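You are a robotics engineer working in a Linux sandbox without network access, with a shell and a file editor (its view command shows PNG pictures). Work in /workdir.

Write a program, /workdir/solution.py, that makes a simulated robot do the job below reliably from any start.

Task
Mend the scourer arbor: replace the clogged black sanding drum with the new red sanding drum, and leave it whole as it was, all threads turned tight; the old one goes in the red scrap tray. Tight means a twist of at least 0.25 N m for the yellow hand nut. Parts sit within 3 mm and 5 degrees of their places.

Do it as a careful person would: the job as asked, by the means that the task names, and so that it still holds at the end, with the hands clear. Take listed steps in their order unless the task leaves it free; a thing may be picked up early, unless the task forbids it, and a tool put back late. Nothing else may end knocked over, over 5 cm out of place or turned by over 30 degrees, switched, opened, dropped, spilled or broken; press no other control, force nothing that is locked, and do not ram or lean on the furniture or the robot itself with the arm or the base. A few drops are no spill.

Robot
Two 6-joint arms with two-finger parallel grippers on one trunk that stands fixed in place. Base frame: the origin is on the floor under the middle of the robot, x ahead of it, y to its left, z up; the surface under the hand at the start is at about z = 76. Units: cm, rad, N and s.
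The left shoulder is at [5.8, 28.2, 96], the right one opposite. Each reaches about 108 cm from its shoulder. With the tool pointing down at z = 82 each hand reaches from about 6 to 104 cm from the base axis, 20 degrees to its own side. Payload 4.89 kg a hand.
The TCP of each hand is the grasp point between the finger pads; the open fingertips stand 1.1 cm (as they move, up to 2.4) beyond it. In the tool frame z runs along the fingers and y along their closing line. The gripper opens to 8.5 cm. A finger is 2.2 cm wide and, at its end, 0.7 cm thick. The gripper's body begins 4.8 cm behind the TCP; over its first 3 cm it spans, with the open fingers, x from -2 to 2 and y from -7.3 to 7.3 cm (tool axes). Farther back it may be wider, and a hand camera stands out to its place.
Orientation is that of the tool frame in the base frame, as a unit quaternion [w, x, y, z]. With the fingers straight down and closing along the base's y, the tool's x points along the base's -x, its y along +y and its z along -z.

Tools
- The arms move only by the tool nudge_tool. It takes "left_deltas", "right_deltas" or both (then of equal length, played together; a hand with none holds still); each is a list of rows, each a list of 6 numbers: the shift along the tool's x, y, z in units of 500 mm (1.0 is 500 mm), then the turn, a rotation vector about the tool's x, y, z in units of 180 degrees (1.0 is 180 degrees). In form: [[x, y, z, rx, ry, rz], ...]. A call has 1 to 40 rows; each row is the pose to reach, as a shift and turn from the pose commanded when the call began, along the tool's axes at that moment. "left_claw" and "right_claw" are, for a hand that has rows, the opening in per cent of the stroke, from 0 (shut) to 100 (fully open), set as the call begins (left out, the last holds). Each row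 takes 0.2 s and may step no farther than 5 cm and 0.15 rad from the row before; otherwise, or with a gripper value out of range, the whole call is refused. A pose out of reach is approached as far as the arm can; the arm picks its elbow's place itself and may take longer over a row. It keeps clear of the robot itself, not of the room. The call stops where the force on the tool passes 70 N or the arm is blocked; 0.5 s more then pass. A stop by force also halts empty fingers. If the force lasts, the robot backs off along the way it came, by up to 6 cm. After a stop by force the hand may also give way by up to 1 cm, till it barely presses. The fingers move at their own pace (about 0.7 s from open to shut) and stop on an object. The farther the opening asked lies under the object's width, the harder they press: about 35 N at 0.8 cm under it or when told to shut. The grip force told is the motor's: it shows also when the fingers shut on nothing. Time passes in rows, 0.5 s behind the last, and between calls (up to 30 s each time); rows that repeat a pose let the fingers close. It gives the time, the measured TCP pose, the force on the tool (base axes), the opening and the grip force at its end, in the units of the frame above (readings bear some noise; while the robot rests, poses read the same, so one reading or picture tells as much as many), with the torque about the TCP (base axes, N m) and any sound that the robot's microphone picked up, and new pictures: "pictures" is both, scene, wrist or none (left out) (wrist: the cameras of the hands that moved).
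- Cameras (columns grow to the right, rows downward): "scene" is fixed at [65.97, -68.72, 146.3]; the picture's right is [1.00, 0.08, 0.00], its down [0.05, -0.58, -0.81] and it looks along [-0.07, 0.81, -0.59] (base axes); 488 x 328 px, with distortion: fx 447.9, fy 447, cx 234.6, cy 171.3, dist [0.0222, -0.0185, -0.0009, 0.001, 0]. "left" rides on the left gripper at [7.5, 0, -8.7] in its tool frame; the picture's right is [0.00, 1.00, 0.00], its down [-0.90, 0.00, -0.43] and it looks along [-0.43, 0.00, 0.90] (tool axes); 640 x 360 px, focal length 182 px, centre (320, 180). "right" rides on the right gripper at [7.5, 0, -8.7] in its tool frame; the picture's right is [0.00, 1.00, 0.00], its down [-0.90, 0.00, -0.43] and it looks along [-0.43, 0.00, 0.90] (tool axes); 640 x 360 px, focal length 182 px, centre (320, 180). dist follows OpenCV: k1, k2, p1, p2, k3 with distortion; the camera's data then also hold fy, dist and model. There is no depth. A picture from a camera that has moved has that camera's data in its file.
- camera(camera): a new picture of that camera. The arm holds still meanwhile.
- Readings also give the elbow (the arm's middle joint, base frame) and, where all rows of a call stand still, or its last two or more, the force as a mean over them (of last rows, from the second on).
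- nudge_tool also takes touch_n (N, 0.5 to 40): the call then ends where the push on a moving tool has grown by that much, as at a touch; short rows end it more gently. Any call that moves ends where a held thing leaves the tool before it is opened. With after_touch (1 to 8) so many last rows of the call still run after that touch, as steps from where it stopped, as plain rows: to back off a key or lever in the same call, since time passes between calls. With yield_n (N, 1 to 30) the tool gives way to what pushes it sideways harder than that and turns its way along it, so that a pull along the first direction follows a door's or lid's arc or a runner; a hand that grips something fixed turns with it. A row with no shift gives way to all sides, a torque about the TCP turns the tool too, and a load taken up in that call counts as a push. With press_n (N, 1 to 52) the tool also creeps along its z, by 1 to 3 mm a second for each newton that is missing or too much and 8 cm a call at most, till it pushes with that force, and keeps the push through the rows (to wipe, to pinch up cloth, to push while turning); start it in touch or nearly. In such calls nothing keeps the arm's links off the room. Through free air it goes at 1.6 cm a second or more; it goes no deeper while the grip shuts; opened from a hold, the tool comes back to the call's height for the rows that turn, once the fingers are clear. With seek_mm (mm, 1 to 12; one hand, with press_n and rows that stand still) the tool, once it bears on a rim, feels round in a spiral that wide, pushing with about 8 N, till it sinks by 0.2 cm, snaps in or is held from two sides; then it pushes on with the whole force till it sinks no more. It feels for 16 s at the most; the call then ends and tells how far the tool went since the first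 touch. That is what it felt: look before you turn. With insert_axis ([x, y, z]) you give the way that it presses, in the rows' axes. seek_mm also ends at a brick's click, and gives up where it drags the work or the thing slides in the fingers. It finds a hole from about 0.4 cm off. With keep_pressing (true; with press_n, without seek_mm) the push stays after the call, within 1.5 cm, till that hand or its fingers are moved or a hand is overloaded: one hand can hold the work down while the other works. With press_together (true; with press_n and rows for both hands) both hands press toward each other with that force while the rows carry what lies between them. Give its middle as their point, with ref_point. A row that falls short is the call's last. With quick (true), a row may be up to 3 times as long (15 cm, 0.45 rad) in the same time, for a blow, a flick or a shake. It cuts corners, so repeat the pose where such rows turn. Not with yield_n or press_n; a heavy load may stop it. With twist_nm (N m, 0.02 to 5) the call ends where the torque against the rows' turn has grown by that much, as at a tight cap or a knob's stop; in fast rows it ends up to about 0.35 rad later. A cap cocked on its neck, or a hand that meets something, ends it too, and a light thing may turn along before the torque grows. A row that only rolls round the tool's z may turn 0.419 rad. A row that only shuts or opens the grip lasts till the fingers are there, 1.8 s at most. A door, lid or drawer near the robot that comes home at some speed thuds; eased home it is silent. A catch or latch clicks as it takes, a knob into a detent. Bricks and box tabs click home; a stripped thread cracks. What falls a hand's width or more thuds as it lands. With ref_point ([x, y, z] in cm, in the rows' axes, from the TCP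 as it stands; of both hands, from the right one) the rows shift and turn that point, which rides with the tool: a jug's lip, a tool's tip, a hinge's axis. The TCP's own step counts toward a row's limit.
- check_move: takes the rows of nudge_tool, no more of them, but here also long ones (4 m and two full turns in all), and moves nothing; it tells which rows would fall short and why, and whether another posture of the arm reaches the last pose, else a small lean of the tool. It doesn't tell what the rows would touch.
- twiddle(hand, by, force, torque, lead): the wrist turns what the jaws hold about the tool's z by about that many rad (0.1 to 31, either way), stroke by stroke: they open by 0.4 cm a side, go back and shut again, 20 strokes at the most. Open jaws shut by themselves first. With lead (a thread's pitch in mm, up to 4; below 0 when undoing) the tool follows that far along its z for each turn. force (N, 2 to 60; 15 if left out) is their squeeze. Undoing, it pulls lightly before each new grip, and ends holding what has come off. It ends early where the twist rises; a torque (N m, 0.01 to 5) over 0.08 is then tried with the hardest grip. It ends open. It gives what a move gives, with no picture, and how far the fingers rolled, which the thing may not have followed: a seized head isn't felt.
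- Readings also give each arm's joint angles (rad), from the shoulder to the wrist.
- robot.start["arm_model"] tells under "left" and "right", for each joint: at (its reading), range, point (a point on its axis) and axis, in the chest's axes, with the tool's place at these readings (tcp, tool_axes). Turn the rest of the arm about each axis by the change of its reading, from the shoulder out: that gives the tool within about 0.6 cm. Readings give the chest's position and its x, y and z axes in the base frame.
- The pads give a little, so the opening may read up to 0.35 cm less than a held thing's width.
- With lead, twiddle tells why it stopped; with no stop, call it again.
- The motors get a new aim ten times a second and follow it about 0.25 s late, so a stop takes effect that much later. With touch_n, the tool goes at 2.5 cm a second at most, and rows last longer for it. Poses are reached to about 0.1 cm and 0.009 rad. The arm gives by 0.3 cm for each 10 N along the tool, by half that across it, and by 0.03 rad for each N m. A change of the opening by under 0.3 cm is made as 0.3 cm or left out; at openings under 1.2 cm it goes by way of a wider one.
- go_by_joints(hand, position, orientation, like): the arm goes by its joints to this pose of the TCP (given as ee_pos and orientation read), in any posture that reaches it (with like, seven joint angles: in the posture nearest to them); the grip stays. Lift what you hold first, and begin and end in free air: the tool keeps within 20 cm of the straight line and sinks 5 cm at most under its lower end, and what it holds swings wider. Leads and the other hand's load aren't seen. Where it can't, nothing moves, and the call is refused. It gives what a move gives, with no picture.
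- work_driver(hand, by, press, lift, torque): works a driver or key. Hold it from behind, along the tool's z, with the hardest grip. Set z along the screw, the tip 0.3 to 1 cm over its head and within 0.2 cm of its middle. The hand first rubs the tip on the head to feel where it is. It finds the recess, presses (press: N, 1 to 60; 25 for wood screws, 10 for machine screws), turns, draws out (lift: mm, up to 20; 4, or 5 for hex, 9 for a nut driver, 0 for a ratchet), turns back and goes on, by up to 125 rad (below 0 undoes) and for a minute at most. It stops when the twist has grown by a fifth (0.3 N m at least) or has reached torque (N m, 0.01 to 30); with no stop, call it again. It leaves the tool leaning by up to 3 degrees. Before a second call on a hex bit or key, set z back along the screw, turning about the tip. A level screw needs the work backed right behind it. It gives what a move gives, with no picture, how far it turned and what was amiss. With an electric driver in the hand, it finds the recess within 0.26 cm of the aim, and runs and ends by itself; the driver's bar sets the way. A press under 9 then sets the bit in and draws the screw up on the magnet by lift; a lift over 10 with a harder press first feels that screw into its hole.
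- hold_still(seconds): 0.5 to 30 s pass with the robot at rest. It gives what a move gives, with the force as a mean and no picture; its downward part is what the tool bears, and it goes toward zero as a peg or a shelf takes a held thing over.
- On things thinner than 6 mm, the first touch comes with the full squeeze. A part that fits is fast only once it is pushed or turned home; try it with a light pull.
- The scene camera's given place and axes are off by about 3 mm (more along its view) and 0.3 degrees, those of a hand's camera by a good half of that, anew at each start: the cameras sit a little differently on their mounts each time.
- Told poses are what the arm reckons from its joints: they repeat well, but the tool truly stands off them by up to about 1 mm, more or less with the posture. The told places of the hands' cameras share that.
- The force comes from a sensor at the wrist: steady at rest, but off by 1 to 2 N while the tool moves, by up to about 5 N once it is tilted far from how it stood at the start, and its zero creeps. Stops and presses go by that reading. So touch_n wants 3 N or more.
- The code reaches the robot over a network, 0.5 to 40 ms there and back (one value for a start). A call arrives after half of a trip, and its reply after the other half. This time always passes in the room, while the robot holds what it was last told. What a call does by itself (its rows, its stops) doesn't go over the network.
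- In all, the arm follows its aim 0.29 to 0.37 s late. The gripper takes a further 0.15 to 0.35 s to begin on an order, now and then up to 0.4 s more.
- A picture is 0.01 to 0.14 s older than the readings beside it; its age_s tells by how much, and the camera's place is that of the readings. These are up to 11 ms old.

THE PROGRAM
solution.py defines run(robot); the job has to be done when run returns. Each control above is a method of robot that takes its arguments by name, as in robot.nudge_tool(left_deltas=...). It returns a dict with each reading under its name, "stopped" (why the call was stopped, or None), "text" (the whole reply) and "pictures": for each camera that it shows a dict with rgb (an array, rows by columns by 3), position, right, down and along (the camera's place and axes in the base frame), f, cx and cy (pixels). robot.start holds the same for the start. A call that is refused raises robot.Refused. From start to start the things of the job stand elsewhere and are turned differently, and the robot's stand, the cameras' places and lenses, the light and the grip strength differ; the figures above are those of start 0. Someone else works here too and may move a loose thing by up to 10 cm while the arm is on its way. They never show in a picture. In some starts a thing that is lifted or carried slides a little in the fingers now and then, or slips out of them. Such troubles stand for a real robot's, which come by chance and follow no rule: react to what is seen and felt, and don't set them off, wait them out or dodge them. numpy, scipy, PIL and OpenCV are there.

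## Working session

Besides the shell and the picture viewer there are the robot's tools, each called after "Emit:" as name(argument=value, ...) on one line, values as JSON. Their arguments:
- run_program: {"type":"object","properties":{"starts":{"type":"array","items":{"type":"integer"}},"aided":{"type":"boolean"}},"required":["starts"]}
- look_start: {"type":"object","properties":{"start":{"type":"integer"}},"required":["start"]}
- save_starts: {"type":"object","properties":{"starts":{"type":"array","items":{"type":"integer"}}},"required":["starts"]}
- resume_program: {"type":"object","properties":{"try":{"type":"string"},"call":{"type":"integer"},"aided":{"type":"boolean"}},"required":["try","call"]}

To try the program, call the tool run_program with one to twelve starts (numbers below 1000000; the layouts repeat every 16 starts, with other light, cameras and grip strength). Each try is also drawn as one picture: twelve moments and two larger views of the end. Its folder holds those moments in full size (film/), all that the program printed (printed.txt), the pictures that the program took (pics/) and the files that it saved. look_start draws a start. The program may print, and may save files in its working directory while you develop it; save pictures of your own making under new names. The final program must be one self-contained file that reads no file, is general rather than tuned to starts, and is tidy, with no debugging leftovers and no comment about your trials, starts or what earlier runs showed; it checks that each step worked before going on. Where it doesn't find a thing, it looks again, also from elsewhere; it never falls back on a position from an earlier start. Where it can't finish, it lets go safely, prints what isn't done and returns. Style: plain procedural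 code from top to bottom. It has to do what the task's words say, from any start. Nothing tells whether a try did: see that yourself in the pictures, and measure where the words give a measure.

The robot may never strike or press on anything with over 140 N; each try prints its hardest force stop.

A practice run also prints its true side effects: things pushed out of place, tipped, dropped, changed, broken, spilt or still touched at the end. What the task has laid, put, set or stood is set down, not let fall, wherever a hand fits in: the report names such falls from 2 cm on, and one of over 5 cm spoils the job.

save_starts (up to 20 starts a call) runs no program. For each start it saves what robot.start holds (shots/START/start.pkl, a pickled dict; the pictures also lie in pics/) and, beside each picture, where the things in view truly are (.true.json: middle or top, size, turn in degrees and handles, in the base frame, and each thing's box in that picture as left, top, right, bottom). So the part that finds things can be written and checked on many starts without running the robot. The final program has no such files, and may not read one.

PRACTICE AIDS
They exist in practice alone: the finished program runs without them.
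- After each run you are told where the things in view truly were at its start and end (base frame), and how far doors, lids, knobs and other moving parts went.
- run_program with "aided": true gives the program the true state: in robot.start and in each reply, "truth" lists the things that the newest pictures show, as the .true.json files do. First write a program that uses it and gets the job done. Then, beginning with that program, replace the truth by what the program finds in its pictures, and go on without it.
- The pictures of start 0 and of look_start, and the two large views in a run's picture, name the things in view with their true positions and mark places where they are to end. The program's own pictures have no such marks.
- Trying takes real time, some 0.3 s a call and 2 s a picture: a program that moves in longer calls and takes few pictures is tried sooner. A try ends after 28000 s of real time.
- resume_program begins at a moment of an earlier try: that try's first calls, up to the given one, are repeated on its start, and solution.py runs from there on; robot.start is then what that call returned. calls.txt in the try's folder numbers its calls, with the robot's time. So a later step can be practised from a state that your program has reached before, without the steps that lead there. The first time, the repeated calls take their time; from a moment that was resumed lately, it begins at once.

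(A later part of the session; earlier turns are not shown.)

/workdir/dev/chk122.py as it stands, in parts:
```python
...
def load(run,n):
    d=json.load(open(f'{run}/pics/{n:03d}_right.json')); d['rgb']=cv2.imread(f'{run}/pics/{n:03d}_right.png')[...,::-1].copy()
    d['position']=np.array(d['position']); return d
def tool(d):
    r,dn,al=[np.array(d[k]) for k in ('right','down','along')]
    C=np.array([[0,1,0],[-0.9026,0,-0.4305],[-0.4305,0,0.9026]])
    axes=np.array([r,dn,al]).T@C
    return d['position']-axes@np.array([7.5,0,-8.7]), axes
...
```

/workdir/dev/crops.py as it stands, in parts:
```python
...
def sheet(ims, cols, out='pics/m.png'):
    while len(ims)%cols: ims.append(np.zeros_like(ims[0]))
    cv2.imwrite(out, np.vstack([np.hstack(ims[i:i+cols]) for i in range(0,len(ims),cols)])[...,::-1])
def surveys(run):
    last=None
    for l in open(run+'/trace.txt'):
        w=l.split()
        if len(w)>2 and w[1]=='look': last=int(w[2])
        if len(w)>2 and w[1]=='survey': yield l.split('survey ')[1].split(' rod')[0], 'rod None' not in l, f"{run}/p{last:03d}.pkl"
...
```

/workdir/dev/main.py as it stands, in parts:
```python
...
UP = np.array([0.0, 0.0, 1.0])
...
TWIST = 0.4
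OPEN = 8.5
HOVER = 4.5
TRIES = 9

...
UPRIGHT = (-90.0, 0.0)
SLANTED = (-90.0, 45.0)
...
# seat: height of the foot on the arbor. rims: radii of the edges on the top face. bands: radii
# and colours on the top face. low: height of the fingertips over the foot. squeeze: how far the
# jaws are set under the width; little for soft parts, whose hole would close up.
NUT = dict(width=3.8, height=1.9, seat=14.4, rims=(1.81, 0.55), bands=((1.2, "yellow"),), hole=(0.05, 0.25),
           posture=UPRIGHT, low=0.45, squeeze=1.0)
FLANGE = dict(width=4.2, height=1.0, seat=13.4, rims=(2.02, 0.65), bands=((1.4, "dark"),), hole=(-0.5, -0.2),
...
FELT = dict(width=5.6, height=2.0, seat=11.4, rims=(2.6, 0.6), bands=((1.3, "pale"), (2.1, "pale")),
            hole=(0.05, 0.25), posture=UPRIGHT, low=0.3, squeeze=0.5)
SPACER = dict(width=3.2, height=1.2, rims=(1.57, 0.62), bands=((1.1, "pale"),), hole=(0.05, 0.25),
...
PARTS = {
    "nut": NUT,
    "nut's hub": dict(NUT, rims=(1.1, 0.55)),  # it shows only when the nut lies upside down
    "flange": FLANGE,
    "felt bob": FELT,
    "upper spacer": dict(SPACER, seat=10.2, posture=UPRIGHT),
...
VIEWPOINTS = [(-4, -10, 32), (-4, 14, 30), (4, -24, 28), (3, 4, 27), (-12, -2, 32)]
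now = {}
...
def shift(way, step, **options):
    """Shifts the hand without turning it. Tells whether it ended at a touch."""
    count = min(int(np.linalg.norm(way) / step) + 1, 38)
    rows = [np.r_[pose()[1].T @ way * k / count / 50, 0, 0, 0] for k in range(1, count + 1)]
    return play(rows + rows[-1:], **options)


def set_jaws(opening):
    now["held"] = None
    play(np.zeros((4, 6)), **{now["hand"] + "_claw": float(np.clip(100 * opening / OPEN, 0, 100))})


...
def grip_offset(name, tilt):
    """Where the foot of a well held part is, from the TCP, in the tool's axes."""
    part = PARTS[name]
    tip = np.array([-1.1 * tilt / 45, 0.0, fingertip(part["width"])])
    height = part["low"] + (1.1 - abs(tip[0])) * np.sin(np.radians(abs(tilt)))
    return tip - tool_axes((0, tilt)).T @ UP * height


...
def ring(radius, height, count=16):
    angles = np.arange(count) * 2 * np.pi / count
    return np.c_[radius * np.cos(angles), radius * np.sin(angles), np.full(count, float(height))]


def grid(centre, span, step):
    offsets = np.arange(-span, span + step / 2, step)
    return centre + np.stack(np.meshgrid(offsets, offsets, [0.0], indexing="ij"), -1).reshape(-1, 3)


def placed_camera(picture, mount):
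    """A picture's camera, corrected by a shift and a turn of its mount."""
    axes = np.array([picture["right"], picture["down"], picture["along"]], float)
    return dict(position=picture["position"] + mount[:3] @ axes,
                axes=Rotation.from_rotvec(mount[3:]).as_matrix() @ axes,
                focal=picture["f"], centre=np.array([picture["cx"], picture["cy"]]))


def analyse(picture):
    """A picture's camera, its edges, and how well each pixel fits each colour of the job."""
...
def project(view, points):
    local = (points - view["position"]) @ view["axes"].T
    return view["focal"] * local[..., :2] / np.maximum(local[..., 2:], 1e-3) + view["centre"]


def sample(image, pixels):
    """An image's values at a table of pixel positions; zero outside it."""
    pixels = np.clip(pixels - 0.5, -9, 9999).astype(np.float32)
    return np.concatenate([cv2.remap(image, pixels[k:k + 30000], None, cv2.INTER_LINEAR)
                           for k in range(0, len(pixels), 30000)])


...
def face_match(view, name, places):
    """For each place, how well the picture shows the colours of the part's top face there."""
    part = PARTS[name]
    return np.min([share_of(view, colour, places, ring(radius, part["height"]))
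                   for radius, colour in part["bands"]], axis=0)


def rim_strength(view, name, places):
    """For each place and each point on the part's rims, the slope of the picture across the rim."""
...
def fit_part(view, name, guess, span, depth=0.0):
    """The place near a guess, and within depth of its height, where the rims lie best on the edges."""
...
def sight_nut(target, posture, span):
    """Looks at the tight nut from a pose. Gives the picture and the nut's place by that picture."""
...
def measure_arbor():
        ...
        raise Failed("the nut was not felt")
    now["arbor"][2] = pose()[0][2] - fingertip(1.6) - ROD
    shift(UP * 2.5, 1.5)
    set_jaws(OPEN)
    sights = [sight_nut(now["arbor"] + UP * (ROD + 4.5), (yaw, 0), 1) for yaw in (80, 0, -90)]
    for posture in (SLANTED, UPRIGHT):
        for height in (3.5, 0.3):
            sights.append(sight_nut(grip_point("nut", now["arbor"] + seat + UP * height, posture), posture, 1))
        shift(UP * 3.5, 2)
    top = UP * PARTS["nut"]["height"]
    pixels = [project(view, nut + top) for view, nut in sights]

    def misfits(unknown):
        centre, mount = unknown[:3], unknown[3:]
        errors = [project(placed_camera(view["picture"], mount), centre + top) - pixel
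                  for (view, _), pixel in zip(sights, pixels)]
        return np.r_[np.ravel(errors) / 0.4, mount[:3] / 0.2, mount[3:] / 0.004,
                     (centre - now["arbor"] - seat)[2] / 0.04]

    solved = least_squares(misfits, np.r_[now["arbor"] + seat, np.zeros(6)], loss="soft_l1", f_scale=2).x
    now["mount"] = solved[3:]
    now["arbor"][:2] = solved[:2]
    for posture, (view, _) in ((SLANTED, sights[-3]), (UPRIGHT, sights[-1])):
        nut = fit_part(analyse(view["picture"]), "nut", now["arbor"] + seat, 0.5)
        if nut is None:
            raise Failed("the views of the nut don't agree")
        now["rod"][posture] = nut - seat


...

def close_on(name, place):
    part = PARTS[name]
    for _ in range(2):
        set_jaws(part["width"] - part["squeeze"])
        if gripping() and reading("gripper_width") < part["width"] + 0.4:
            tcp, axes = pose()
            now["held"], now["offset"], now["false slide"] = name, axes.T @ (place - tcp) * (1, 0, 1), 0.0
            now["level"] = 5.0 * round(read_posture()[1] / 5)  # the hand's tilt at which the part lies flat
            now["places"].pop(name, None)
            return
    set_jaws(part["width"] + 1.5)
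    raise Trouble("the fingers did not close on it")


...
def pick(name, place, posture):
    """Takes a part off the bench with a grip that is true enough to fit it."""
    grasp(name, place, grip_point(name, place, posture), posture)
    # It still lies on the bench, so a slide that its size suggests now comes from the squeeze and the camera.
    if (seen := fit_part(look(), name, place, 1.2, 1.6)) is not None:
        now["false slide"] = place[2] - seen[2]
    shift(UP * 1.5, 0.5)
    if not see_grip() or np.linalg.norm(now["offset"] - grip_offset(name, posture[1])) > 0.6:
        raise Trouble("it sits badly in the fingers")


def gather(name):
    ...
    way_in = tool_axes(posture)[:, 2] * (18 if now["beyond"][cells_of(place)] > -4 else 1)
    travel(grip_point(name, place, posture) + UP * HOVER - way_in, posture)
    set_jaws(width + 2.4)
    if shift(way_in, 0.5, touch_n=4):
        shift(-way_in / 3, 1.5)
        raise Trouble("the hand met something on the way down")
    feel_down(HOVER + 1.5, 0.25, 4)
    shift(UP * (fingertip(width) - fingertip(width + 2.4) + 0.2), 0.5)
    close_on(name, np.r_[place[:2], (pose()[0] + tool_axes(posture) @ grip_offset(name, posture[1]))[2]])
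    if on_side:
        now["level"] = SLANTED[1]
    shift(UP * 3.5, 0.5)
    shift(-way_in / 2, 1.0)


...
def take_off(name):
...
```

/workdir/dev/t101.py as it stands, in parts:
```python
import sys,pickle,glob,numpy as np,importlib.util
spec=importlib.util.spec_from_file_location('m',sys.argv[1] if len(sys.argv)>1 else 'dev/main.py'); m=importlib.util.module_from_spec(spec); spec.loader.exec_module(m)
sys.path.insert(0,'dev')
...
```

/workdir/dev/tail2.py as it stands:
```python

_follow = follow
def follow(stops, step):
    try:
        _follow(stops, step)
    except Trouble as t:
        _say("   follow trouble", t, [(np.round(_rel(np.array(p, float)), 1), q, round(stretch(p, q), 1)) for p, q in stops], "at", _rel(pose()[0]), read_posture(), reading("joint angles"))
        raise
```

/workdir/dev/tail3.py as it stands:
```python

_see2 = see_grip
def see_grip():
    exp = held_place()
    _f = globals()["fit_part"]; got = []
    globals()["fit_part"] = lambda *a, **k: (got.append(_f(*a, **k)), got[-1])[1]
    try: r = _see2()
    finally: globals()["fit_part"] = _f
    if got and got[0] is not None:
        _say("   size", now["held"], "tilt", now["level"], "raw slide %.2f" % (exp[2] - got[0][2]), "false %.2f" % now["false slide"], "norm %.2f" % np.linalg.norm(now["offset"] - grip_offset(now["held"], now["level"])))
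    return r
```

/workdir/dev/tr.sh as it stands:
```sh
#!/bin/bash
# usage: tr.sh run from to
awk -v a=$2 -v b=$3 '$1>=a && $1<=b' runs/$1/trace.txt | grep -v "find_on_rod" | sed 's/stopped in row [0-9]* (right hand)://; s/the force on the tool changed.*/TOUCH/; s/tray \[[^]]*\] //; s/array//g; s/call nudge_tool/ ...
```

```bash
cd /workdir && cat > dev/stat_rod.py <<'E'
import glob,re,collections,numpy as np,sys
sys.path.insert(0,'dev'); import main as M
err=collections.defaultdict(list); grip=collections.defaultdict(list)
for f in sorted(glob.glob('runs/*/trace.txt')):
    run=f.split('/')[1]
    if int(run[:3])<14: continue
    last=None; act=None; part=None; seen=set()
    for l in open(f):
        m=re.search(r'== (\w+) \(([a-z ]+?)[\)\[\(]',l) or re.search(r'== (\w+) \(([a-z ]+?) [\[\(]',l)
        if m:
            if m[1] in('take_off','put_on','gather','pick','grip_on_rod','thread_on'): act,part=m[1],m[2].strip()
        m=re.search(r'survey (.+?) rod \[(.*?)\]',l)
        if m:
            name=m[1]; z=float(m[2].split()[2])-M.PARTS[name]['seat']
            if name not in seen and name!='new drum': err[name,'first'].append((z,run)); seen.add(name)
            elif act=='thread_on' and part==name: err[name,'fitted'].append((z,run))
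        m=re.search(r"\['right_claw'\].* w ([\d.]+) g ([\d.]+)(.*)",l)
        if m and act in('gather','pick','grip_on_rod') and part in M.PARTS and float(m[1])<M.PARTS[part]['width']+0.2 and float(m[1])>M.PARTS[part]['width']-0.45:
            grip[part,act].append((float(m[2]),'left the tool' in m[3],run))
for k in sorted(err):
    z=np.array([e[0] for e in err[k]]); print(k,len(z),'median %.2f sd %.2f'%(np.median(z),z.std()),'top',[(round(a,2),r) for a,r in sorted(err[k])[-4:]])
for k in sorted(grip):
    g=np.array([e[0] for e in grip[k]]); print(k,len(g),'g pct',np.percentile(g,[0,10,50,90]).round(1),'left',sum(e[1] for e in grip[k]))
E
python3 dev/stat_rod.py; dev/tr.sh 038_start129 699 905 170 | grep  "survey\|==\|TOUCH\|left the\|press" | cut -c1-130
```

```text
('blue drum', 'first') 99 median 0.15 sd 0.14 top [(0.4, '030_start91'), (0.4, '030_start93'), (0.45, '017_start28'), (0.5, '038_start129')]
('blue drum', 'fitted') 86 median 0.10 sd 0.15 top [(0.4, '015_start18'), (0.4, '026_start69'), (0.5, '038_start129'), (0.6, '019_start32')]
('felt bob', 'first') 98 median 0.10 sd 0.10 top [(0.3, '021_start52'), (0.3, '038_start129'), (0.35, '017_start28'), (0.35, '018_start46')]
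('felt bob', 'fitted') 83 median 0.10 sd 0.10 top [(0.25, '030_start93'), (0.3, '018_start37'), (0.35, '017_start28'), (0.4, '018_start46')]
('flange', 'first') 98 median -0.10 sd 0.13 top [(0.2, '015_start18'), (0.2, '021_start51'), (0.2, '038_start129'), (0.25, '021_start52')]
('flange', 'fitted') 82 median -0.15 sd 0.13 top [(0.1, '035_start104'), (0.1, '038_start128'), (0.1, '038_start129'), (0.2, '021_start51')]
('lower spacer', 'first') 98 median -0.25 sd 0.10 top [(0.0, '021_start52'), (0.0, '021_start58'), (0.0, '021_start59'), (0.2, '038_start129')]
('lower spacer', 'fitted') 89 median -0.30 sd 0.10 top [(0.0, '038_start128'), (0.05, '015_start18'), (0.15, '017_start28'), (0.2, '038_start129')]
('new drum', 'fitted') 95 median 0.10 sd 0.20 top [(0.55, '038_start129'), (0.6, '017_start28'), (0.9, '038_start129'), (1.0, '038_start129')]
('nut', 'first') 103 median -0.05 sd 0.09 top [(0.15, '030_start93'), (0.2, '018_start46'), (0.2, '038_start129'), (0.25, '017_start28')]
('nut', 'fitted') 96 median -0.05 sd 0.12 top [(0.15, '018_start40'), (0.15, '021_start51'), (0.2, '038_start129'), (0.25, '017_start28')]
('old drum', 'first') 96 median -0.05 sd 0.15 top [(0.25, '019_start35'), (0.25, '026_start69'), (0.25, '035_start97'), (0.25, '038_start129')]
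('upper spacer', 'first') 98 median -0.30 sd 0.06 top [(-0.15, '030_start90'), (-0.15, '030_start93'), (-0.1, '026_start62'), (0.1, '038_start129')]
('upper spacer', 'fitted') 85 median -0.30 sd 0.08 top [(-0.05, '017_start28'), (0.05, '015_start18'), (0.05, '035_start97'), (0.2, '038_start129')]
('blue drum', 'gather') 12 g pct [4.  5.  6.4 9.2] left 0
('blue drum', 'grip_on_rod') 98 g pct [11.3 12.9 16.2 22.1] left 0
('blue drum', 'pick') 90 g pct [ 1.1  5.7  8.4 10.2] left 3
('felt bob', 'gather') 6 g pct [3.5 4.  5.6 7. ] left 0
('felt bob', 'grip_on_rod') 99 g pct [0.  5.4 6.5 7.8] left 6
('felt bob', 'pick') 86 g pct [4.4 5.7 7.  8.4] left 2
('flange', 'gather') 7 g pct [24.7 28.2 33.2 37.3] left 0
('flange', 'grip_on_rod') 100 g pct [27.1 29.1 34.3 37.4] left 0
('flange', 'pick') 95 g pct [24.4 29.3 34.8 38.1] left 0
('lower spacer', 'gather') 17 g pct [27.7 30.4 32.3 37.3] left 0
('lower spacer', 'grip_on_rod') 97 g pct [25.3 27.4 32.5 35.8] left 0
('lower spacer', 'pick') 99 g pct [23.8 27.1 32.9 37.5] left 0
('new drum', 'gather') 40 g pct [0.  2.3 6.7 8.3] left 6
('new drum', 'grip_on_rod') 2 g pct [15.8 15.8 15.8 15.9] left 0
('new drum', 'pick') 104 g pct [0.  5.4 7.7 9.7] left 2
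('nut', 'gather') 2 g pct [28.2 28.9 31.6 34.4] left 0
('nut', 'grip_on_rod') 225 g pct [24.6 28.1 34.4 41.5] left 0
('nut', 'pick') 83 g pct [23.6 26.9 33.9 39.9] left 0
('old drum', 'gather') 2 g pct [18.2 18.3 18.7 19.1] left 0
('old drum', 'grip_on_rod') 96 g pct [24.5 27.1 32.4 36.1] left 0
('upper spacer', 'gather') 6 g pct [28.1 28.4 34.1 37.9] left 0
('upper spacer', 'grip_on_rod') 99 g pct [25.4 27.6 33.1 36.9] left 0
('upper spacer', 'pick') 90 g pct [25.4 27.6 33.5 37.1] left 0
 699 ['touch_n'] [ 0.09 -0.64 16.53] F [0.3, 2.6, -1.2] Tz 0.06 w 5.51 g 18.0 TOUCH
 713 ['press_n', 'seek_mm', 'insert_axis'] [ 0.1 -0.63 8.55] F [1.1, 2.8, -1.32] Tz 0.03 w 5.51 g 17.9 
 717 ['touch_n'] [ 0.12 -0.65 6.13] F [-0.7, 1.7, -1.1] Tz 0.02 w 5.51 g 17.5 TOUCH
 726 survey new drum rod [0. 0. 4.5] {'nut': (-1.6, -14.8), 'flange': (-10.7, 10.1), 'felt bob': (-9.7, -8.9), 'upper spacer': (-1
 726 == put_on (new drum)
 726 == take_off (new drum)
 726 == grip_on_rod (new drum)
 742 == lift_off_rod ()
 748 == set_down ([ -8. -22. 0.] (-90.00 45.00) 1.60 0.90)
 758 ['touch_n'] [ -7.92 -22.6 3.4 ] F [-0.1, 1.4, -1.3] Tz 0.06 w 5.43 g 15.4 TOUCH
 768 survey new drum rod None {'nut': (-1.6, -14.8), 'flange': (-10.7, 10.1), 'felt bob': (-9.7, -8.9), 'upper spacer': (-13.7, 0.
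 768 == put_on (new drum)
 768 == hover_over (new drum (-90.00 45.00))
 774 == pick (new drum [ -7.98 -21.88 0. ] (-90.00 45.00))
 782 [] [ -8. -22.47 3.94] F [0.1, 1.4, -2.8] Tz 0.06 w 6.11 g 0.0 the held thing left the tool; the commanded pose is now the mea
 784 == let_go ()
 788 ['touch_n'] [ -8.01 -22.52 3.97] F [0.2, 1.7, -2.0] Tz 0.04 w 5.2 g 6.2 TOUCH
 797 survey new drum rod None {'nut': (-1.6, -14.8), 'flange': (-10.7, 10.1), 'felt bob': (-9.7, -8.9), 'upper spacer': (-13.7, 0.
 797 == put_on (new drum)
 797 == take_off (new drum)
 797 == gather (new drum)
 812 ['touch_n'] [ -8.12 -21.8 1.38] F [-0.4, 0.0, 0.8] Tz 0.0 w 8.03 g 0.4 TOUCH
 815 ['right_claw'] [ -8.14 -21.79 2.21] F [-0.26, -0.45, -0.05] Tz 0.01 w 5.51 g 0.7 the held thing left the tool; the commanded 
 821 == set_down ([-13. -18. 0.] (-105.00 0.00) 1.60 0.90)
 828 ['touch_n'] [-12.96 -18.02 2.23] F [0.4, 0.2, 0.6] Tz 0.01 w 5.28 g 8.1 TOUCH
 839 survey new drum rod None {'nut': (-1.6, -14.8), 'flange': (-10.7, 10.1), 'felt bob': (-9.7, -8.9), 'upper spacer': (-13.7, 0.
 839 == put_on (new drum)
 839 == hover_over (new drum (-90.00 45.00))
 845 == pick (new drum [-12.95 -17.84 0. ] (-90.00 45.00))
 853 == aim_at_rod (new drum)
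 861 == thread_on (new drum)
 870 ['touch_n'] [ 0.1 -0.56 14.09] F [0.2, 1.5, -3.5] Tz 0.06 w 5.56 g 23.4 TOUCH
 882 ['press_n', 'seek_mm', 'insert_axis'] [ 0.11 -0.6 6.12] F [0.02, 3.03, -1.6] Tz 0.05 w 5.56 g 23.3 
 883 ['touch_n'] [ 0.11 -0.6 6.11] F [0.1, 2.3, -1.1] Tz 0.05 w 5.56 g 23.5 TOUCH
 892 survey new drum rod [0. 0. 4.15] {'nut': (-1.6, -14.8), 'flange': (-10.7, 10.1), 'felt bob': (-9.7, -8.9), 'upper spacer': (-
 893 survey lower spacer rod None {'nut': (-1.6, -14.8), 'flange': (-10.7, 10.1), 'felt bob': (-9.7, -8.9), 'upper spacer': (-13.7
 893 == put_on (lower spacer)
 893 == hover_over (lower spacer (-90.00 45.00))
 900 == pick (lower spacer [ 3.91 -21.95 0. ] (-90.00 45.00))
```

```bash
cd /workdir && cat > dev/chk129.py <<'E'
import sys, pickle, numpy as np, cv2
sys.path.insert(0,'dev'); import main as M, crops as C
np.set_printoptions(precision=2, suppress=True, linewidth=220)
ims=[]
for run in sys.argv[1:]:
  for name,on,p in C.surveys(run):
    if name in('new drum','old drum') and on:
        d=C.load(p); M.now['hand']='right'; v=M.analyse(d)
        hs=np.arange(3.3,5.3,0.1); pl=M.now['arbor']+hs[:,None]*M.UP
        s=np.sqrt(M.rim_strength(v,name,pl)).mean(axis=1)
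        f=M.fit_part(v,name,M.now['arbor']+M.UP*3.6,0.6)
        print(p[5:],name,(s*100).round().astype(int),'free fit',None if f is None else f-M.now['arbor'], 'eye', v['position']-M.now['arbor'])
        k=9;c=M.project(v,M.now['arbor']+M.UP*6.6).round().astype(int)-24
        im=cv2.resize(d['rgb'][c[1]:c[1]+48,c[0]:c[0]+48],None,fx=k,fy=k,interpolation=cv2.INTER_CUBIC)
        for r in M.PARTS[name]['rims']:
            for q in (M.project(v,M.now['arbor']+M.ring(r,6.6,40))-c)*k: cv2.circle(im,tuple(int(x) for x in q),1,(0,255,0),-1)
        cv2.putText(im,p[5:-4],(4,16),0,0.5,(255,255,0),1); ims.append(im)
C.sheet(ims,3)
E
python3 dev/chk129.py runs/038_start129 runs/038_start128
```

```text
038_start129/p031.pkl old drum [80 82 85 88 90 91 90 89 87 85 82 80 78 75 73 71 69 67 68 69] free fit [ 0.26 -0.12  3.6 ] eye [-11.38  -9.96  40.76]
038_start129/p047.pkl new drum [89 89 89 90 90 90 92 94 96 96 95 95 96 97 96 95 94 92 90 89] free fit [0.34 0.   3.6 ] eye [-11.52  -9.96  40.66]
038_start129/p057.pkl new drum [88 88 88 88 89 90 91 92 92 93 93 94 95 95 95 94 92 91 88 87] free fit [ 0.3  -0.05  3.6 ] eye [-11.39  -9.92  40.77]
038_start129/p073.pkl new drum [88 88 89 89 90 92 95 98 99 98 97 96 95 95 95 94 93 92 91 90] free fit [ 0.32 -0.01  3.6 ] eye [-11.46  -9.92  40.72]
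038_start128/p031.pkl old drum [107 111 113 113 111 108 103  98  92  86  80  77  75  74  74  73  72  72  73  72] free fit [-0.03 -0.01  3.6 ] eye [-11.31 -10.07  40.47]
038_start128/p041.pkl new drum [105 109 113 115 115 114 112 108 105 102  99  96  95  94  93  93  94  94  95  94] free fit [-0.02  0.05  3.6 ] eye [-11.26 -10.22  40.48]
```

View /workdir/pics/m.png

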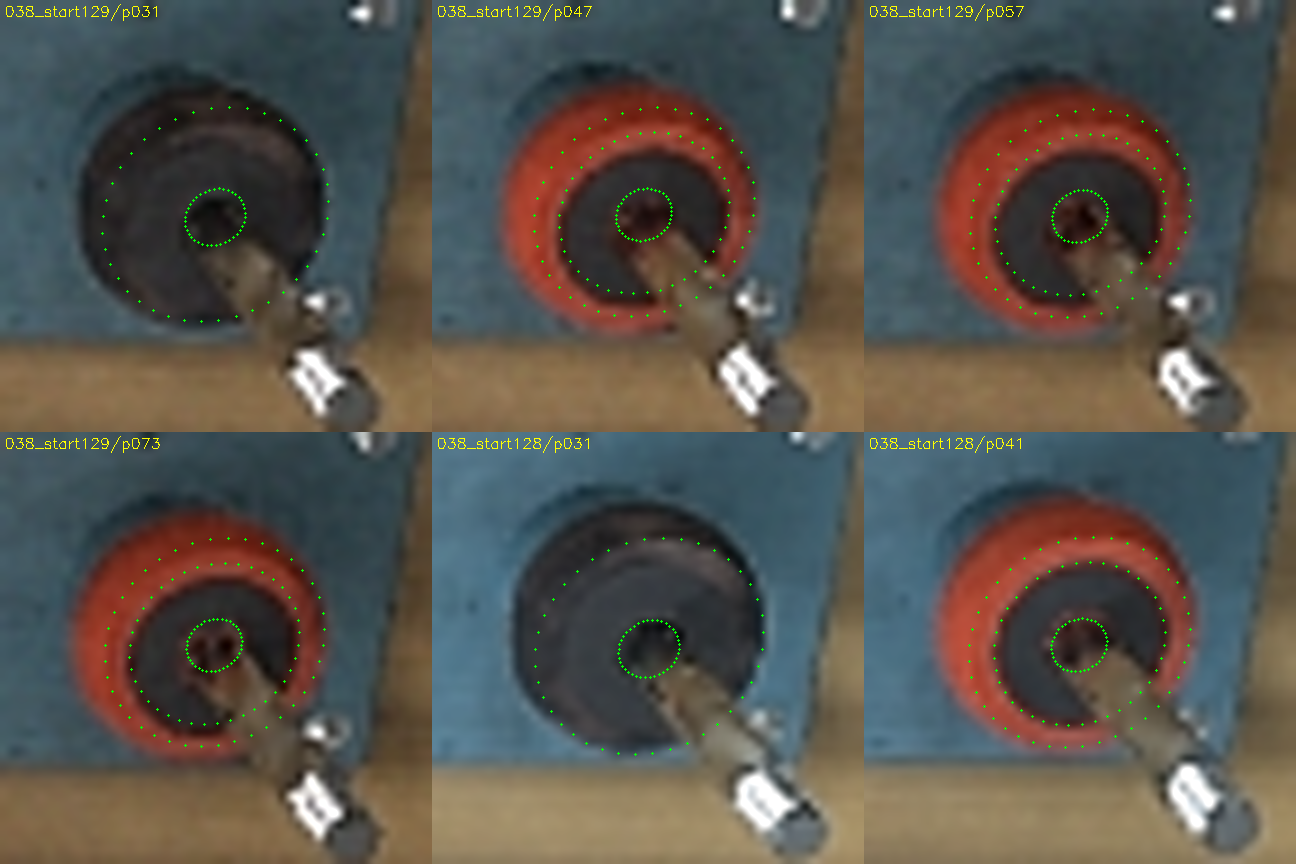

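```bash
cd /workdir && cat > dev/cal_data.py <<'E'
import sys, glob, re, pickle, os, numpy as np
sys.path.insert(0,'dev'); import main as M, crops as C
from multiprocessing import Pool
def raw(d):
    M.now.update(hand='right'); m=M.now['mount']; M.now['mount']=np.zeros(6); v=M.analyse(d); M.now['mount']=m; return v
def cam(d): return {k:d[k] for k in ('position','right','down','along','f','cx','cy')}
def one(run):
    try:
        L=open(run+'/trace.txt').read().split('\n')
        ia=next(i for i,l in enumerate(L) if ' arbor [' in l and 'mount' in l)
        looks=[int(l.split()[2]) for l in L[:ia] if len(l.split())==3 and l.split()[1]=='look']
        far=looks[-1]+1
        d=C.load(f'{run}/p{far:03d}.pkl'); arbor=M.now['arbor'].copy(); mount=M.now['mount'].copy(); sights=[]
        for n in looks[-7:]+[far]:
            d=C.load(f'{run}/p{n:03d}.pkl'); v=raw(d)
            pl=M.grid(arbor+M.UP*14.4,1,0.15); m=M.face_match(v,'nut',pl)
            nut=M.fit_part(v,'nut',pl[m>=0.9*m.max()].mean(axis=0),0.6,0.4)
            nut2=M.fit_part(v,'nut',pl[m>=0.9*m.max()].mean(axis=0),0.6,1.2)
            if nut is None or nut2 is None: return None
            sights.append((cam(d),M.project(v,nut+M.UP*1.9),nut,nut2))
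        tests=[]; seen=set()
        for name,on,p in C.surveys(run):
            if on and name in('old drum','new drum','blue drum','felt bob') and name not in seen and os.path.exists(p):
                seen.add(name); d=C.load(p); v=raw(d); P=M.PARTS[name]
                f=M.fit_part(v,name,arbor+M.UP*P['seat'],0.7)
                if f is not None: tests.append((name,cam(d),M.project(v,f+M.UP*P['height']),p))
        return dict(run=run,arbor=arbor,mount=mount,sights=sights,tests=tests)
    except Exception as e:
        return None
if __name__=='__main__':
    runs=[r for r in sorted(glob.glob('runs/*')) if os.path.exists(r+'/trace.txt') and int(r[5:8])>=14]
    with Pool(2) as p: res=[r for r in p.map(one,runs) if r]
    print(len(runs),len(res)); pickle.dump(res,open('dev/cal.pkl','wb'))
E
time python3 dev/cal_data.py
cat > dev/cal_eval.py <<'E'
import sys, pickle, numpy as np
sys.path.insert(0,'dev'); import main as M
from scipy.optimize import least_squares
np.set_printoptions(precision=2, suppress=True, linewidth=220)
res=pickle.load(open('dev/cal.pkl','rb')); UP=M.UP; top=UP*16.3
def solve(r,far,size,pt=(0.2,0.2,0.2),pr=0.004,wf=0.4):
    S=r['sights'] if far else r['sights'][:-1]
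    def mis(u):
        c,m=u[:3],u[3:9]
        e=[(M.project(M.placed_camera(s[0],m),c+top)-s[1])/(wf if k==7 else 0.4) for k,s in enumerate(S)]
        out=np.r_[np.ravel(e),m[:3]/pt,m[3:]/pr,(c-r['arbor'])[2]/0.04]
        if size:
            out=np.r_[out,[(np.linalg.norm(c+top-M.placed_camera(s[0],m)['position'])-np.linalg.norm(s[3]+UP*1.9-s[0]['position']))/size for s in r['sights'][:-1]]]
        return out
    return least_squares(mis,np.r_[r['arbor'],np.zeros(6)],loss='soft_l1',f_scale=2).x
for label,kw in (('now',dict(far=0,size=0)),('far',dict(far=1,size=0)),('far w.2',dict(far=1,size=0,wf=0.2)),('far+size',dict(far=1,size=0.4)),('far w.2+size',dict(far=1,size=0.4,wf=0.2))):
    px=[];xy=[];ms=[]
    for r in res:
        u=solve(r,**kw); a=np.r_[u[:2],r['arbor'][2]]
        true=np.round((a[:2]-(1,4))/5)*5+(1,4); xy.append(np.linalg.norm(a[:2]-true)); ms.append(u[3:])
        e=[np.linalg.norm(M.project(M.placed_camera(c,u[3:]),a+UP*(M.PARTS[n]['seat']+M.PARTS[n]['height']))-p) for n,c,p,_ in r['tests'] if n=='new drum']
        if e: px.append((round(e[0],2),r['run'][5:]))
    v=np.array([p[0] for p in px])
    print(label,'| new drum px pct',np.percentile(v,[50,90,99]),sorted(px)[-3:],'| xy',np.percentile(xy,[50,90,100]),'| mount sd',np.std(ms,axis=0)*[1,1,1,57,57,57])
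E
python3 dev/cal_eval.py
```

```text
110 104
now | new drum px pct [0.49 0.81 1.19] [(np.float64(1.02), '016_start23'), (np.float64(1.03), '017_start28'), (np.float64(1.85), '038_start129')] | xy [0.11 0.17 0.29] | mount sd [0.11 0.1  0.1  0.08 0.06 0.03]
far | new drum px pct [0.4  0.76 0.97] [(np.float64(0.92), '018_start47'), (np.float64(0.96), '020_start32'), (np.float64(0.99), '016_start23')] | xy [0.11 0.17 0.3 ] | mount sd [0.11 0.1  0.14 0.08 0.08 0.07]
far w.2 | new drum px pct [0.44 0.84 0.98] [(np.float64(0.96), '016_start23'), (np.float64(0.98), '018_start47'), (np.float64(0.99), '020_start32')] | xy [0.11 0.17 0.3 ] | mount sd [0.11 0.11 0.15 0.1  0.09 0.1 ]
far+size | new drum px pct [0.45 0.75 0.98] [(np.float64(0.91), '015_start18'), (np.float64(0.97), '038_start129'), (np.float64(1.0), '020_start32')] | xy [0.11 0.17 0.3 ] | mount sd [0.11 0.1  0.16 0.08 0.07 0.07]
far w.2+size | new drum px pct [0.6  0.96 1.15] [(np.float64(1.05), '016_start24'), (np.float64(1.13), '018_start47'), (np.float64(1.23), '020_start32')] | xy [0.11 0.17 0.3 ] | mount sd [0.11 0.11 0.16 0.1  0.1  0.1 ]
real	0m20.571s
user	0m34.197s
sys	0m1.925s
```

```bash
cd /workdir && python3 - <<'E'
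p='dev/main.py'
s=open(p).read()
def rep(a,b,n=1):
    global s
    assert s.count(a)==n,(a,s.count(a)); s=s.replace(a,b)
rep('''    # It still lies on the bench, so a slide that its size suggests now comes from the squeeze and the camera.
''','''    # It still lies on the bench, so any slide that its size suggests now is an error of measurement.
''')
rep('''        shift(UP * 3.5, 2)
    top =''','''        shift(UP * 3.5, 2)
    sights.append(sight_nut(now["arbor"] + VIEWPOINTS[0], (0, 0), 1))  # from afar, a tilt differs from a shift
    top =''')
rep("((SLANTED, sights[-3]), (UPRIGHT, sights[-1]))","((SLANTED, sights[-4]), (UPRIGHT, sights[-2]))")
rep('''OPEN = 8.5
''','''OPEN = 8.5
FIRM, LIGHT = 1.0, 0.5  # how far the jaws are set under a part's width
''')
rep('''# and colours on the top face. low: height of the fingertips over the foot. squeeze: how far the
# jaws are set under the width; little for soft parts, whose hole would close up.
''','''# and colours on the top face. low: height of the fingertips over the foot. squeeze: the grip
# for moving it along the rod; light for soft parts, whose hole would close up.
''')
s=s.replace("squeeze=1.0","squeeze=FIRM").replace("squeeze=0.5","squeeze=LIGHT")
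rep('''def close_on(name, place):
    part = PARTS[name]
    for _ in range(2):
        set_jaws(part["width"] - part["squeeze"])
''','''def close_on(name, place, firmly=False):
    part = PARTS[name]
    for _ in range(2):
        set_jaws(part["width"] - (FIRM if firmly else part["squeeze"]))
''')
rep("grip_offset(name, posture[1]))[2]])\n","grip_offset(name, posture[1]))[2]], firmly=True)\n")
open(p,'w').write(s)
E
awk 'length>120{print FILENAME": "FNR": "length}' dev/main.py; diff dev/main_v8b.py dev/main.py | grep '^>' 
cat > dev/far_check.py <<'E'
import sys, glob, json, os, re, numpy as np
sys.path.insert(0,'dev'); import main as M
from chk122 import load, tool
from multiprocessing import Pool
def one(run):
    M.now.update(wood=M.WOOD,hand='right',mount=np.zeros(6))
    fs=sorted(glob.glob(run+'/pics/*_right.json'))[:20]; ds=[load(run,int(os.path.basename(f)[:3])) for f in fs]
    t=[tool(d) for d in ds]
    k=next((i for i in range(6,len(ds)) if t[i][0][2]>106 and abs(t[i][1][1,1])>0.98),None)
    if k is None: return run,None,None
    arbor=t[k][0]-M.VIEWPOINTS[0]
    v=M.analyse(ds[k]); around=np.vstack([M.ring(r,0,40) for r in (9,11,13)])
    M.now['wood']=np.median(M.sample(v['colours']['tint'],M.project(v,arbor+around[None]))[0],axis=0); v=M.analyse(ds[k])
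    pl=M.grid(arbor+M.UP*14.4,1,0.15); m=M.face_match(v,'nut',pl)
    nut=M.fit_part(v,'nut',pl[m>=0.9*m.max()].mean(axis=0),0.6,0.4)
    if nut is None: return run,0,9
    return run,round(float((M.rim_strength(v,'nut',nut[None])>0.3).mean()),2),round(float(np.linalg.norm(M.project(v,nut+M.UP*1.9)-M.project(v,arbor+M.UP*16.3))),1)
if __name__=='__main__':
    runs=[r for r in sorted(glob.glob('runs/*')) if int(r[5:8])>=14]
    with Pool(2) as p: res=p.map(one,runs)
    print(len(res),'no far picture',[r[0] for r in res if r[1] is None]); ok=[r for r in res if r[1] is not None]
    print('weakest',sorted(ok,key=lambda r:r[1])[:4]); print('farthest px',sorted(ok,key=lambda r:-r[2])[:4])
E
python3 dev/far_check.py
```

```text
> FIRM, LIGHT = 1.0, 0.5  # how far the jaws are set under a part's width
> # and colours on the top face. low: height of the fingertips over the foot. squeeze: the grip
> # for moving it along the rod; light for soft parts, whose hole would close up.
>            posture=UPRIGHT, low=0.45, squeeze=FIRM)
>               posture=UPRIGHT, low=0.22, squeeze=FIRM)
>             hole=(0.05, 0.25), posture=UPRIGHT, low=0.3, squeeze=LIGHT)
>               low=0.22, squeeze=FIRM)
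>                       bands=((1.95, "blue"),), hole=(0.05, 0.2), squeeze=LIGHT),
>     "old drum": dict(DRUM, rims=(2.45, 0.65), bands=((1.2, "dark"), (2.1, "dark")), hole=(-0.5, -0.2), squeeze=FIRM),
>     "new drum": dict(DRUM, rims=(1.84, 2.38, 0.6), bands=((2.25, "red"),), hole=(0.05, 0.2), squeeze=LIGHT),
>     sights.append(sight_nut(now["arbor"] + VIEWPOINTS[0], (0, 0), 1))  # from afar, a tilt differs from a shift
>     for posture, (view, _) in ((SLANTED, sights[-4]), (UPRIGHT, sights[-2])):
> def close_on(name, place, firmly=False):
>         set_jaws(part["width"] - (FIRM if firmly else part["squeeze"]))
>             now["held"], now["offset"], now["false slide"] = name, axes.T @ (place - tcp) * (1, 0, 1), 0.0
>         slide, least = expected[2] - seen[2] - now["false slide"], 0.9
>     # It still lies on the bench, so any slide that its size suggests now is an error of measurement.
>     if (seen := fit_part(look(), name, place, 1.2, 1.6)) is not None:
>         now["false slide"] = place[2] - seen[2]
>     close_on(name, np.r_[place[:2], (pose()[0] + tool_axes(posture) @ grip_offset(name, posture[1]))[2]], firmly=True)
146 no far picture ['runs/014_start10', 'runs/014_start11', 'runs/014_start12', 'runs/014_start13', 'runs/014_start14', 'runs/014_start15', 'runs/015_start16', 'runs/015_start17', 'runs/015_start18', 'runs/015_start19', 'runs/015_start20', 'runs/015_start21', 'runs/016_start22', 'runs/016_start23', 'runs/016_start24', 'runs/016_start25', 'runs/016_start26', 'runs/016_start27', 'runs/017_start28', 'runs/017_start30', 'runs/017_start33', 'runs/018_start36', 'runs/018_start37', 'runs/018_start38', 'runs/018_start39', 'runs/018_start40', 'runs/018_start41', 'runs/018_start42', 'runs/018_start43', 'runs/018_start44', 'runs/018_start45', 'runs/018_start46',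 'runs/018_start47', 'runs/019_start29', 'runs/019_start31', 'runs/019_start32', 'runs/019_start34', 'runs/019_start35', 'runs/019_start47', 'runs/020_start32', 'runs/020_start36', 'runs/020_start38', 'runs/020_start41', 'runs/020_start45', 'runs/020_start47', 'runs/021_start48', 'runs/021_start49', 'runs/021_start50', 'runs/021_start51', 'runs/021_start52', 'runs/021_start53', 'runs/021_start54', 'runs/021_start55', 'runs/021_start56', 'runs/021_start57', 'runs/021_start58', 'runs/021_start59', 'runs/022_start52', 'runs/023_start52', 'runs/029_start80']
weakest [('runs/024_start52', 0, 9), ('runs/025_start52', 0, 9), ('runs/027_start70', 0, 9), ('runs/026_start60', 1.0, 0.7)]
farthest px [('runs/024_start52', 0, 9), ('runs/025_start52', 0, 9), ('runs/027_start70', 0, 9), ('runs/030_start92', 1.0, 2.9)]
```

```bash
cd /workdir && python3 - <<'E'
import pickle,glob,os
ok={r['run'] for r in pickle.load(open('dev/cal.pkl','rb'))}
for r in sorted(glob.glob('runs/*')):
    if int(r[5:8])>=14 and os.path.exists(r+'/trace.txt') and r not in ok:
        L=open(r+'/trace.txt').read().split('\n'); print(r,'has measuring step:',any(' arbor [' in l and 'mount' in l for l in L),'| first line:',L[0][:60], '| pkl',len(glob.glob(r+'/p*.pkl')))
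E
cat > dev/tail4.py <<'E'

_put_on2, _relaid = put_on, set()
def put_on(name):
    if name not in _relaid and PARTS[name]["squeeze"] == LIGHT and now["on rod"] is None:
        _relaid.add(name)
        return take_off(name)
    return _put_on2(name)
E
cat dev/main.py dev/tail.py dev/tail2.py dev/tail3.py dev/tail4.py > solution.py && python3 -c "import ast;ast.parse(open('solution.py').read())"; df -h /workdir | tail -1
```

```text
runs/022_start52 has measuring step: False | first line:  | pkl 0
runs/023_start52 has measuring step: False | first line:  | pkl 0
runs/024_start52 has measuring step: False | first line:    581    look 1 | pkl 15
runs/025_start52 has measuring step: False | first line:    581    look 1 | pkl 20
runs/027_start70 has measuring step: False | first line:    560    look 1 | pkl 20
runs/029_start80 has measuring step: False | first line:   1032    look 1 | pkl 2
/dev/vda        252G   12G   70G  15% /
```

Emit:
run_program(starts=[122,129,126,113])

```text
start 122: the program ran to its end; ended at 1182 s after 405 calls; force stops 0; side effects: none; picture: runs/039_start122/film.png
truly, at the start (base frame, cm): new red sanding drum middle [60.8, -23.6, 77.5], turned -155.0 degrees; arbor spacer middle [66.0, -1.0, 83.2], turned -90.0 degrees; blue sanding drum middle [66.0, -1.0, 85.0], turned -90.0 degrees; felt bob middle [66.0, -1.0, 88.4], turned -90.0 degrees; arbor flange middle [66.0, -1.0, 89.9], turned -90.0 degrees; yellow hand nut middle [66.0, -1.0, 91.3], turned -90.0 degrees; clogged black sanding drum middle [66.0, -1.0, 81.1], turned -90.0 degrees; red scrap tray top [56.0, 24.0, 76.4], turned -90.0 degrees; red scrap tray middle [56.0, 24.0, 77.5], turned -90.0 degrees
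truly, at the end (base frame, cm): new red sanding drum middle [66.0, -1.0, 81.1], turned -158.0 degrees; arbor spacer middle [66.0, -1.0, 83.2], turned -92.0 degrees; blue sanding drum middle [66.0, -1.0, 85.0], turned -67.0 degrees; felt bob middle [66.0, -1.0, 88.4], turned -95.0 degrees; arbor flange middle [66.0, -1.0, 89.9], turned -91.0 degrees; yellow hand nut middle [66.0, -1.0, 91.3], turned -101.0 degrees; clogged black sanding drum middle [56.1, 24.3, 77.9], turned -90.0 degrees; red scrap tray top [56.0, 24.0, 76.4], turned -90.0 degrees; low carton left flap middle [96.5, -11.5, 91.4], turned to 110.0 degrees (shut 0.0, open 150.0); low carton front flap middle [86.2, -26.0, 81.9], turned to -60.0 degrees (shut 0.0, open 150.0); arbor leaflet middle [92.9, 11.6, 89.3], turned -46.0 degrees
truly, parts that move: low carton left flap turns from 0 (shut) to 150 (open) degrees: 110 at the start, 110 to 110 on the way, 110 at the end; low carton front flap turns from 0 (shut) to 150 (open) degrees: -60 at the start, -60 to -60 on the way, -60 at the end; low carton right flap turns from 0 (shut) to 150 (open) degrees: 176 at the start, 176 to 176 on the way, 176 at the end; low carton back flap turns from 0 (shut) to 150 (open) degrees: 125 at the start, 125 to 125 on the way, 125 at the end
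The blue drum: it slipped out of the fingers. Looking again.
Done: the arbor is whole, its nut bears 0.71 N m, and the old drum is in the tray.

start 129: the program ran to its end; ended at 1270 s after 437 calls; force stops 0; side effects: none; picture: runs/039_start129/film.png
truly, at the start (base frame, cm): new red sanding drum middle [64.6, -15.4, 77.5], turned 142.0 degrees; blue sanding drum middle [76.0, 4.0, 85.0], turned -90.0 degrees; felt bob middle [76.0, 4.0, 88.4], turned -90.0 degrees; arbor flange middle [76.0, 4.0, 89.9], turned -90.0 degrees; yellow hand nut middle [76.0, 4.0, 91.3], turned -90.0 degrees; clogged black sanding drum middle [76.0, 4.0, 81.1], turned -90.0 degrees; red scrap tray top [66.0, 29.0, 76.4], turned -90.0 degrees; red scrap tray middle [66.0, 29.0, 77.5], turned -90.0 degrees
truly, at the end (base frame, cm): new red sanding drum middle [76.0, 4.0, 81.1], turned 53.0 degrees; blue sanding drum middle [76.0, 4.0, 85.0], turned -121.0 degrees; felt bob middle [76.0, 4.0, 88.4], turned -91.0 degrees; arbor flange middle [76.0, 4.0, 89.9], turned -90.0 degrees; yellow hand nut middle [76.0, 4.0, 91.3], turned -69.0 degrees; clogged black sanding drum middle [66.3, 29.5, 77.9], turned -90.0 degrees; red scrap tray top [66.1, 29.0, 76.4], turned -90.0 degrees; low carton left flap middle [106.5, -6.5, 91.4], turned to 110.0 degrees (shut 0.0, open 150.0); low carton front flap middle [96.2, -21.0, 81.9], turned to -60.0 degrees (shut 0.0, open 150.0)
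truly, parts that move: low carton left flap turns from 0 (shut) to 150 (open) degrees: 110 at the start, 110 to 110 on the way, 110 at the end; low carton front flap turns from 0 (shut) to 150 (open) degrees: -60 at the start, -60 to -60 on the way, -60 at the end; low carton right flap turns from 0 (shut) to 150 (open) degrees: 176 at the start, 176 to 176 on the way, 176 at the end; low carton back flap turns from 0 (shut) to 150 (open) degrees: 125 at the start, 125 to 125 on the way, 125 at the end
The new drum: it is not where it was seen. Looking again.
Done: the arbor is whole, its nut bears 0.53 N m, and the old drum is in the tray.

start 126: the program ran to its end; ended at 1387 s after 508 calls; force stops 0; side effects: none; picture: runs/039_start126/film.png
truly, at the start (base frame, cm): new red sanding drum middle [44.3, -17.0, 77.5], turned 145.0 degrees; blue sanding drum middle [46.0, -1.0, 85.0], turned -90.0 degrees; felt bob middle [46.0, -1.0, 88.4], turned -90.0 degrees; arbor flange middle [46.0, -1.0, 89.9], turned -90.0 degrees; yellow hand nut middle [46.0, -1.0, 91.3], turned -90.0 degrees; clogged black sanding drum middle [46.0, -1.0, 81.1], turned -90.0 degrees; red scrap tray top [36.0, 24.0, 76.4], turned -90.0 degrees; arbor leaflet middle [74.7, 11.2, 89.3], turned -55.0 degrees; red scrap tray middle [36.0, 24.0, 77.5], turned -90.0 degrees; low carton left flap middle [76.5, -11.5, 91.4], turned to 110.0 degrees (shut 0.0, open 150.0); low carton front flap middle [66.2, -26.0, 81.9], turned to -60.0 degrees (shut 0.0, open 150.0)
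truly, at the end (base frame, cm): new red sanding drum middle [46.0, -1.0, 81.1], turned 139.0 degrees; blue sanding drum middle [46.0, -1.0, 85.0], turned -128.0 degrees; felt bob middle [46.0, -1.0, 88.4], turned -96.0 degrees; arbor flange middle [46.0, -1.0, 89.9], turned -90.0 degrees; yellow hand nut middle [46.0, -1.0, 91.3], turned -49.0 degrees; clogged black sanding drum middle [36.1, 24.7, 77.9], turned -99.0 degrees; red scrap tray top [36.0, 24.0, 76.4], turned -90.0 degrees; low carton left flap middle [76.5, -11.5, 91.4], turned to 110.0 degrees (shut 0.0, open 150.0); low carton front flap middle [66.2, -26.0, 81.9], turned to -60.0 degrees (shut 0.0, open 150.0)
truly, parts that move: low carton left flap turns from 0 (shut) to 150 (open) degrees: 110 at the start, 110 to 110 on the way, 110 at the end; low carton front flap turns from 0 (shut) to 150 (open) degrees: -60 at the start, -60 to -60 on the way, -60 at the end; low carton right flap turns from 0 (shut) to 150 (open) degrees: 176 at the start, 176 to 176 on the way, 176 at the end; low carton back flap turns from 0 (shut) to 150 (open) degrees: 125 at the start, 125 to 125 on the way, 125 at the end
The old drum: the fingers did not close on it. Looking again.
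The blue drum: it slipped out of the fingers. Looking again.
The felt bob: it slipped out of the fingers. Looking again.
Done: the arbor is whole, its nut bears 0.45 N m, and the old drum is in the tray.

start 113: the program ran to its end; ended at 1177 s after 400 calls; force stops 0; side effects: none; picture: runs/039_start113/film.png
truly, at the start (base frame, cm): new red sanding drum middle [64.6, -15.4, 77.5], turned 142.0 degrees; blue sanding drum middle [76.0, 4.0, 85.0], turned -90.0 degrees; felt bob middle [76.0, 4.0, 88.4], turned -90.0 degrees; arbor flange middle [76.0, 4.0, 89.9], turned -90.0 degrees; yellow hand nut middle [76.0, 4.0, 91.3], turned -90.0 degrees; clogged black sanding drum middle [76.0, 4.0, 81.1], turned -90.0 degrees; red scrap tray top [66.0, 29.0, 76.4], turned -90.0 degrees; red scrap tray middle [66.0, 29.0, 77.5], turned -90.0 degrees
truly, at the end (base frame, cm): new red sanding drum middle [76.0, 4.0, 81.1], turned 117.0 degrees; arbor spacer middle [76.0, 4.0, 83.2], turned -91.0 degrees; blue sanding drum middle [76.0, 4.0, 85.0], turned -121.0 degrees; felt bob middle [76.0, 4.0, 88.4], turned -77.0 degrees; arbor flange middle [76.0, 4.0, 89.9], turned -90.0 degrees; yellow hand nut middle [76.0, 4.0, 91.3], turned -64.0 degrees; clogged black sanding drum middle [66.0, 29.4, 77.9], turned -92.0 degrees; red scrap tray top [66.0, 29.0, 76.4], turned -90.0 degrees; low carton left flap middle [106.5, -6.5, 91.4], turned to 110.0 degrees (shut 0.0, open 150.0); low carton front flap middle [96.2, -21.0, 81.9], turned to -60.0 degrees (shut 0.0, open 150.0)
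truly, parts that move: low carton left flap turns from 0 (shut) to 150 (open) degrees: 110 at the start, 110 to 110 on the way, 110 at the end; low carton front flap turns from 0 (shut) to 150 (open) degrees: -60 at the start, -60 to -60 on the way, -60 at the end; low carton right flap turns from 0 (shut) to 150 (open) degrees: 176 at the start, 176 to 176 on the way, 176 at the end; low carton back flap turns from 0 (shut) to 150 (open) degrees: 125 at the start, 125 to 125 on the way, 125 at the end
The felt bob: it slipped out of the fingers. Looking again.
The new drum: it slipped out of the fingers. Looking again.
Done: the arbor is whole, its nut bears 0.55 N m, and the old drum is in the tray.
```

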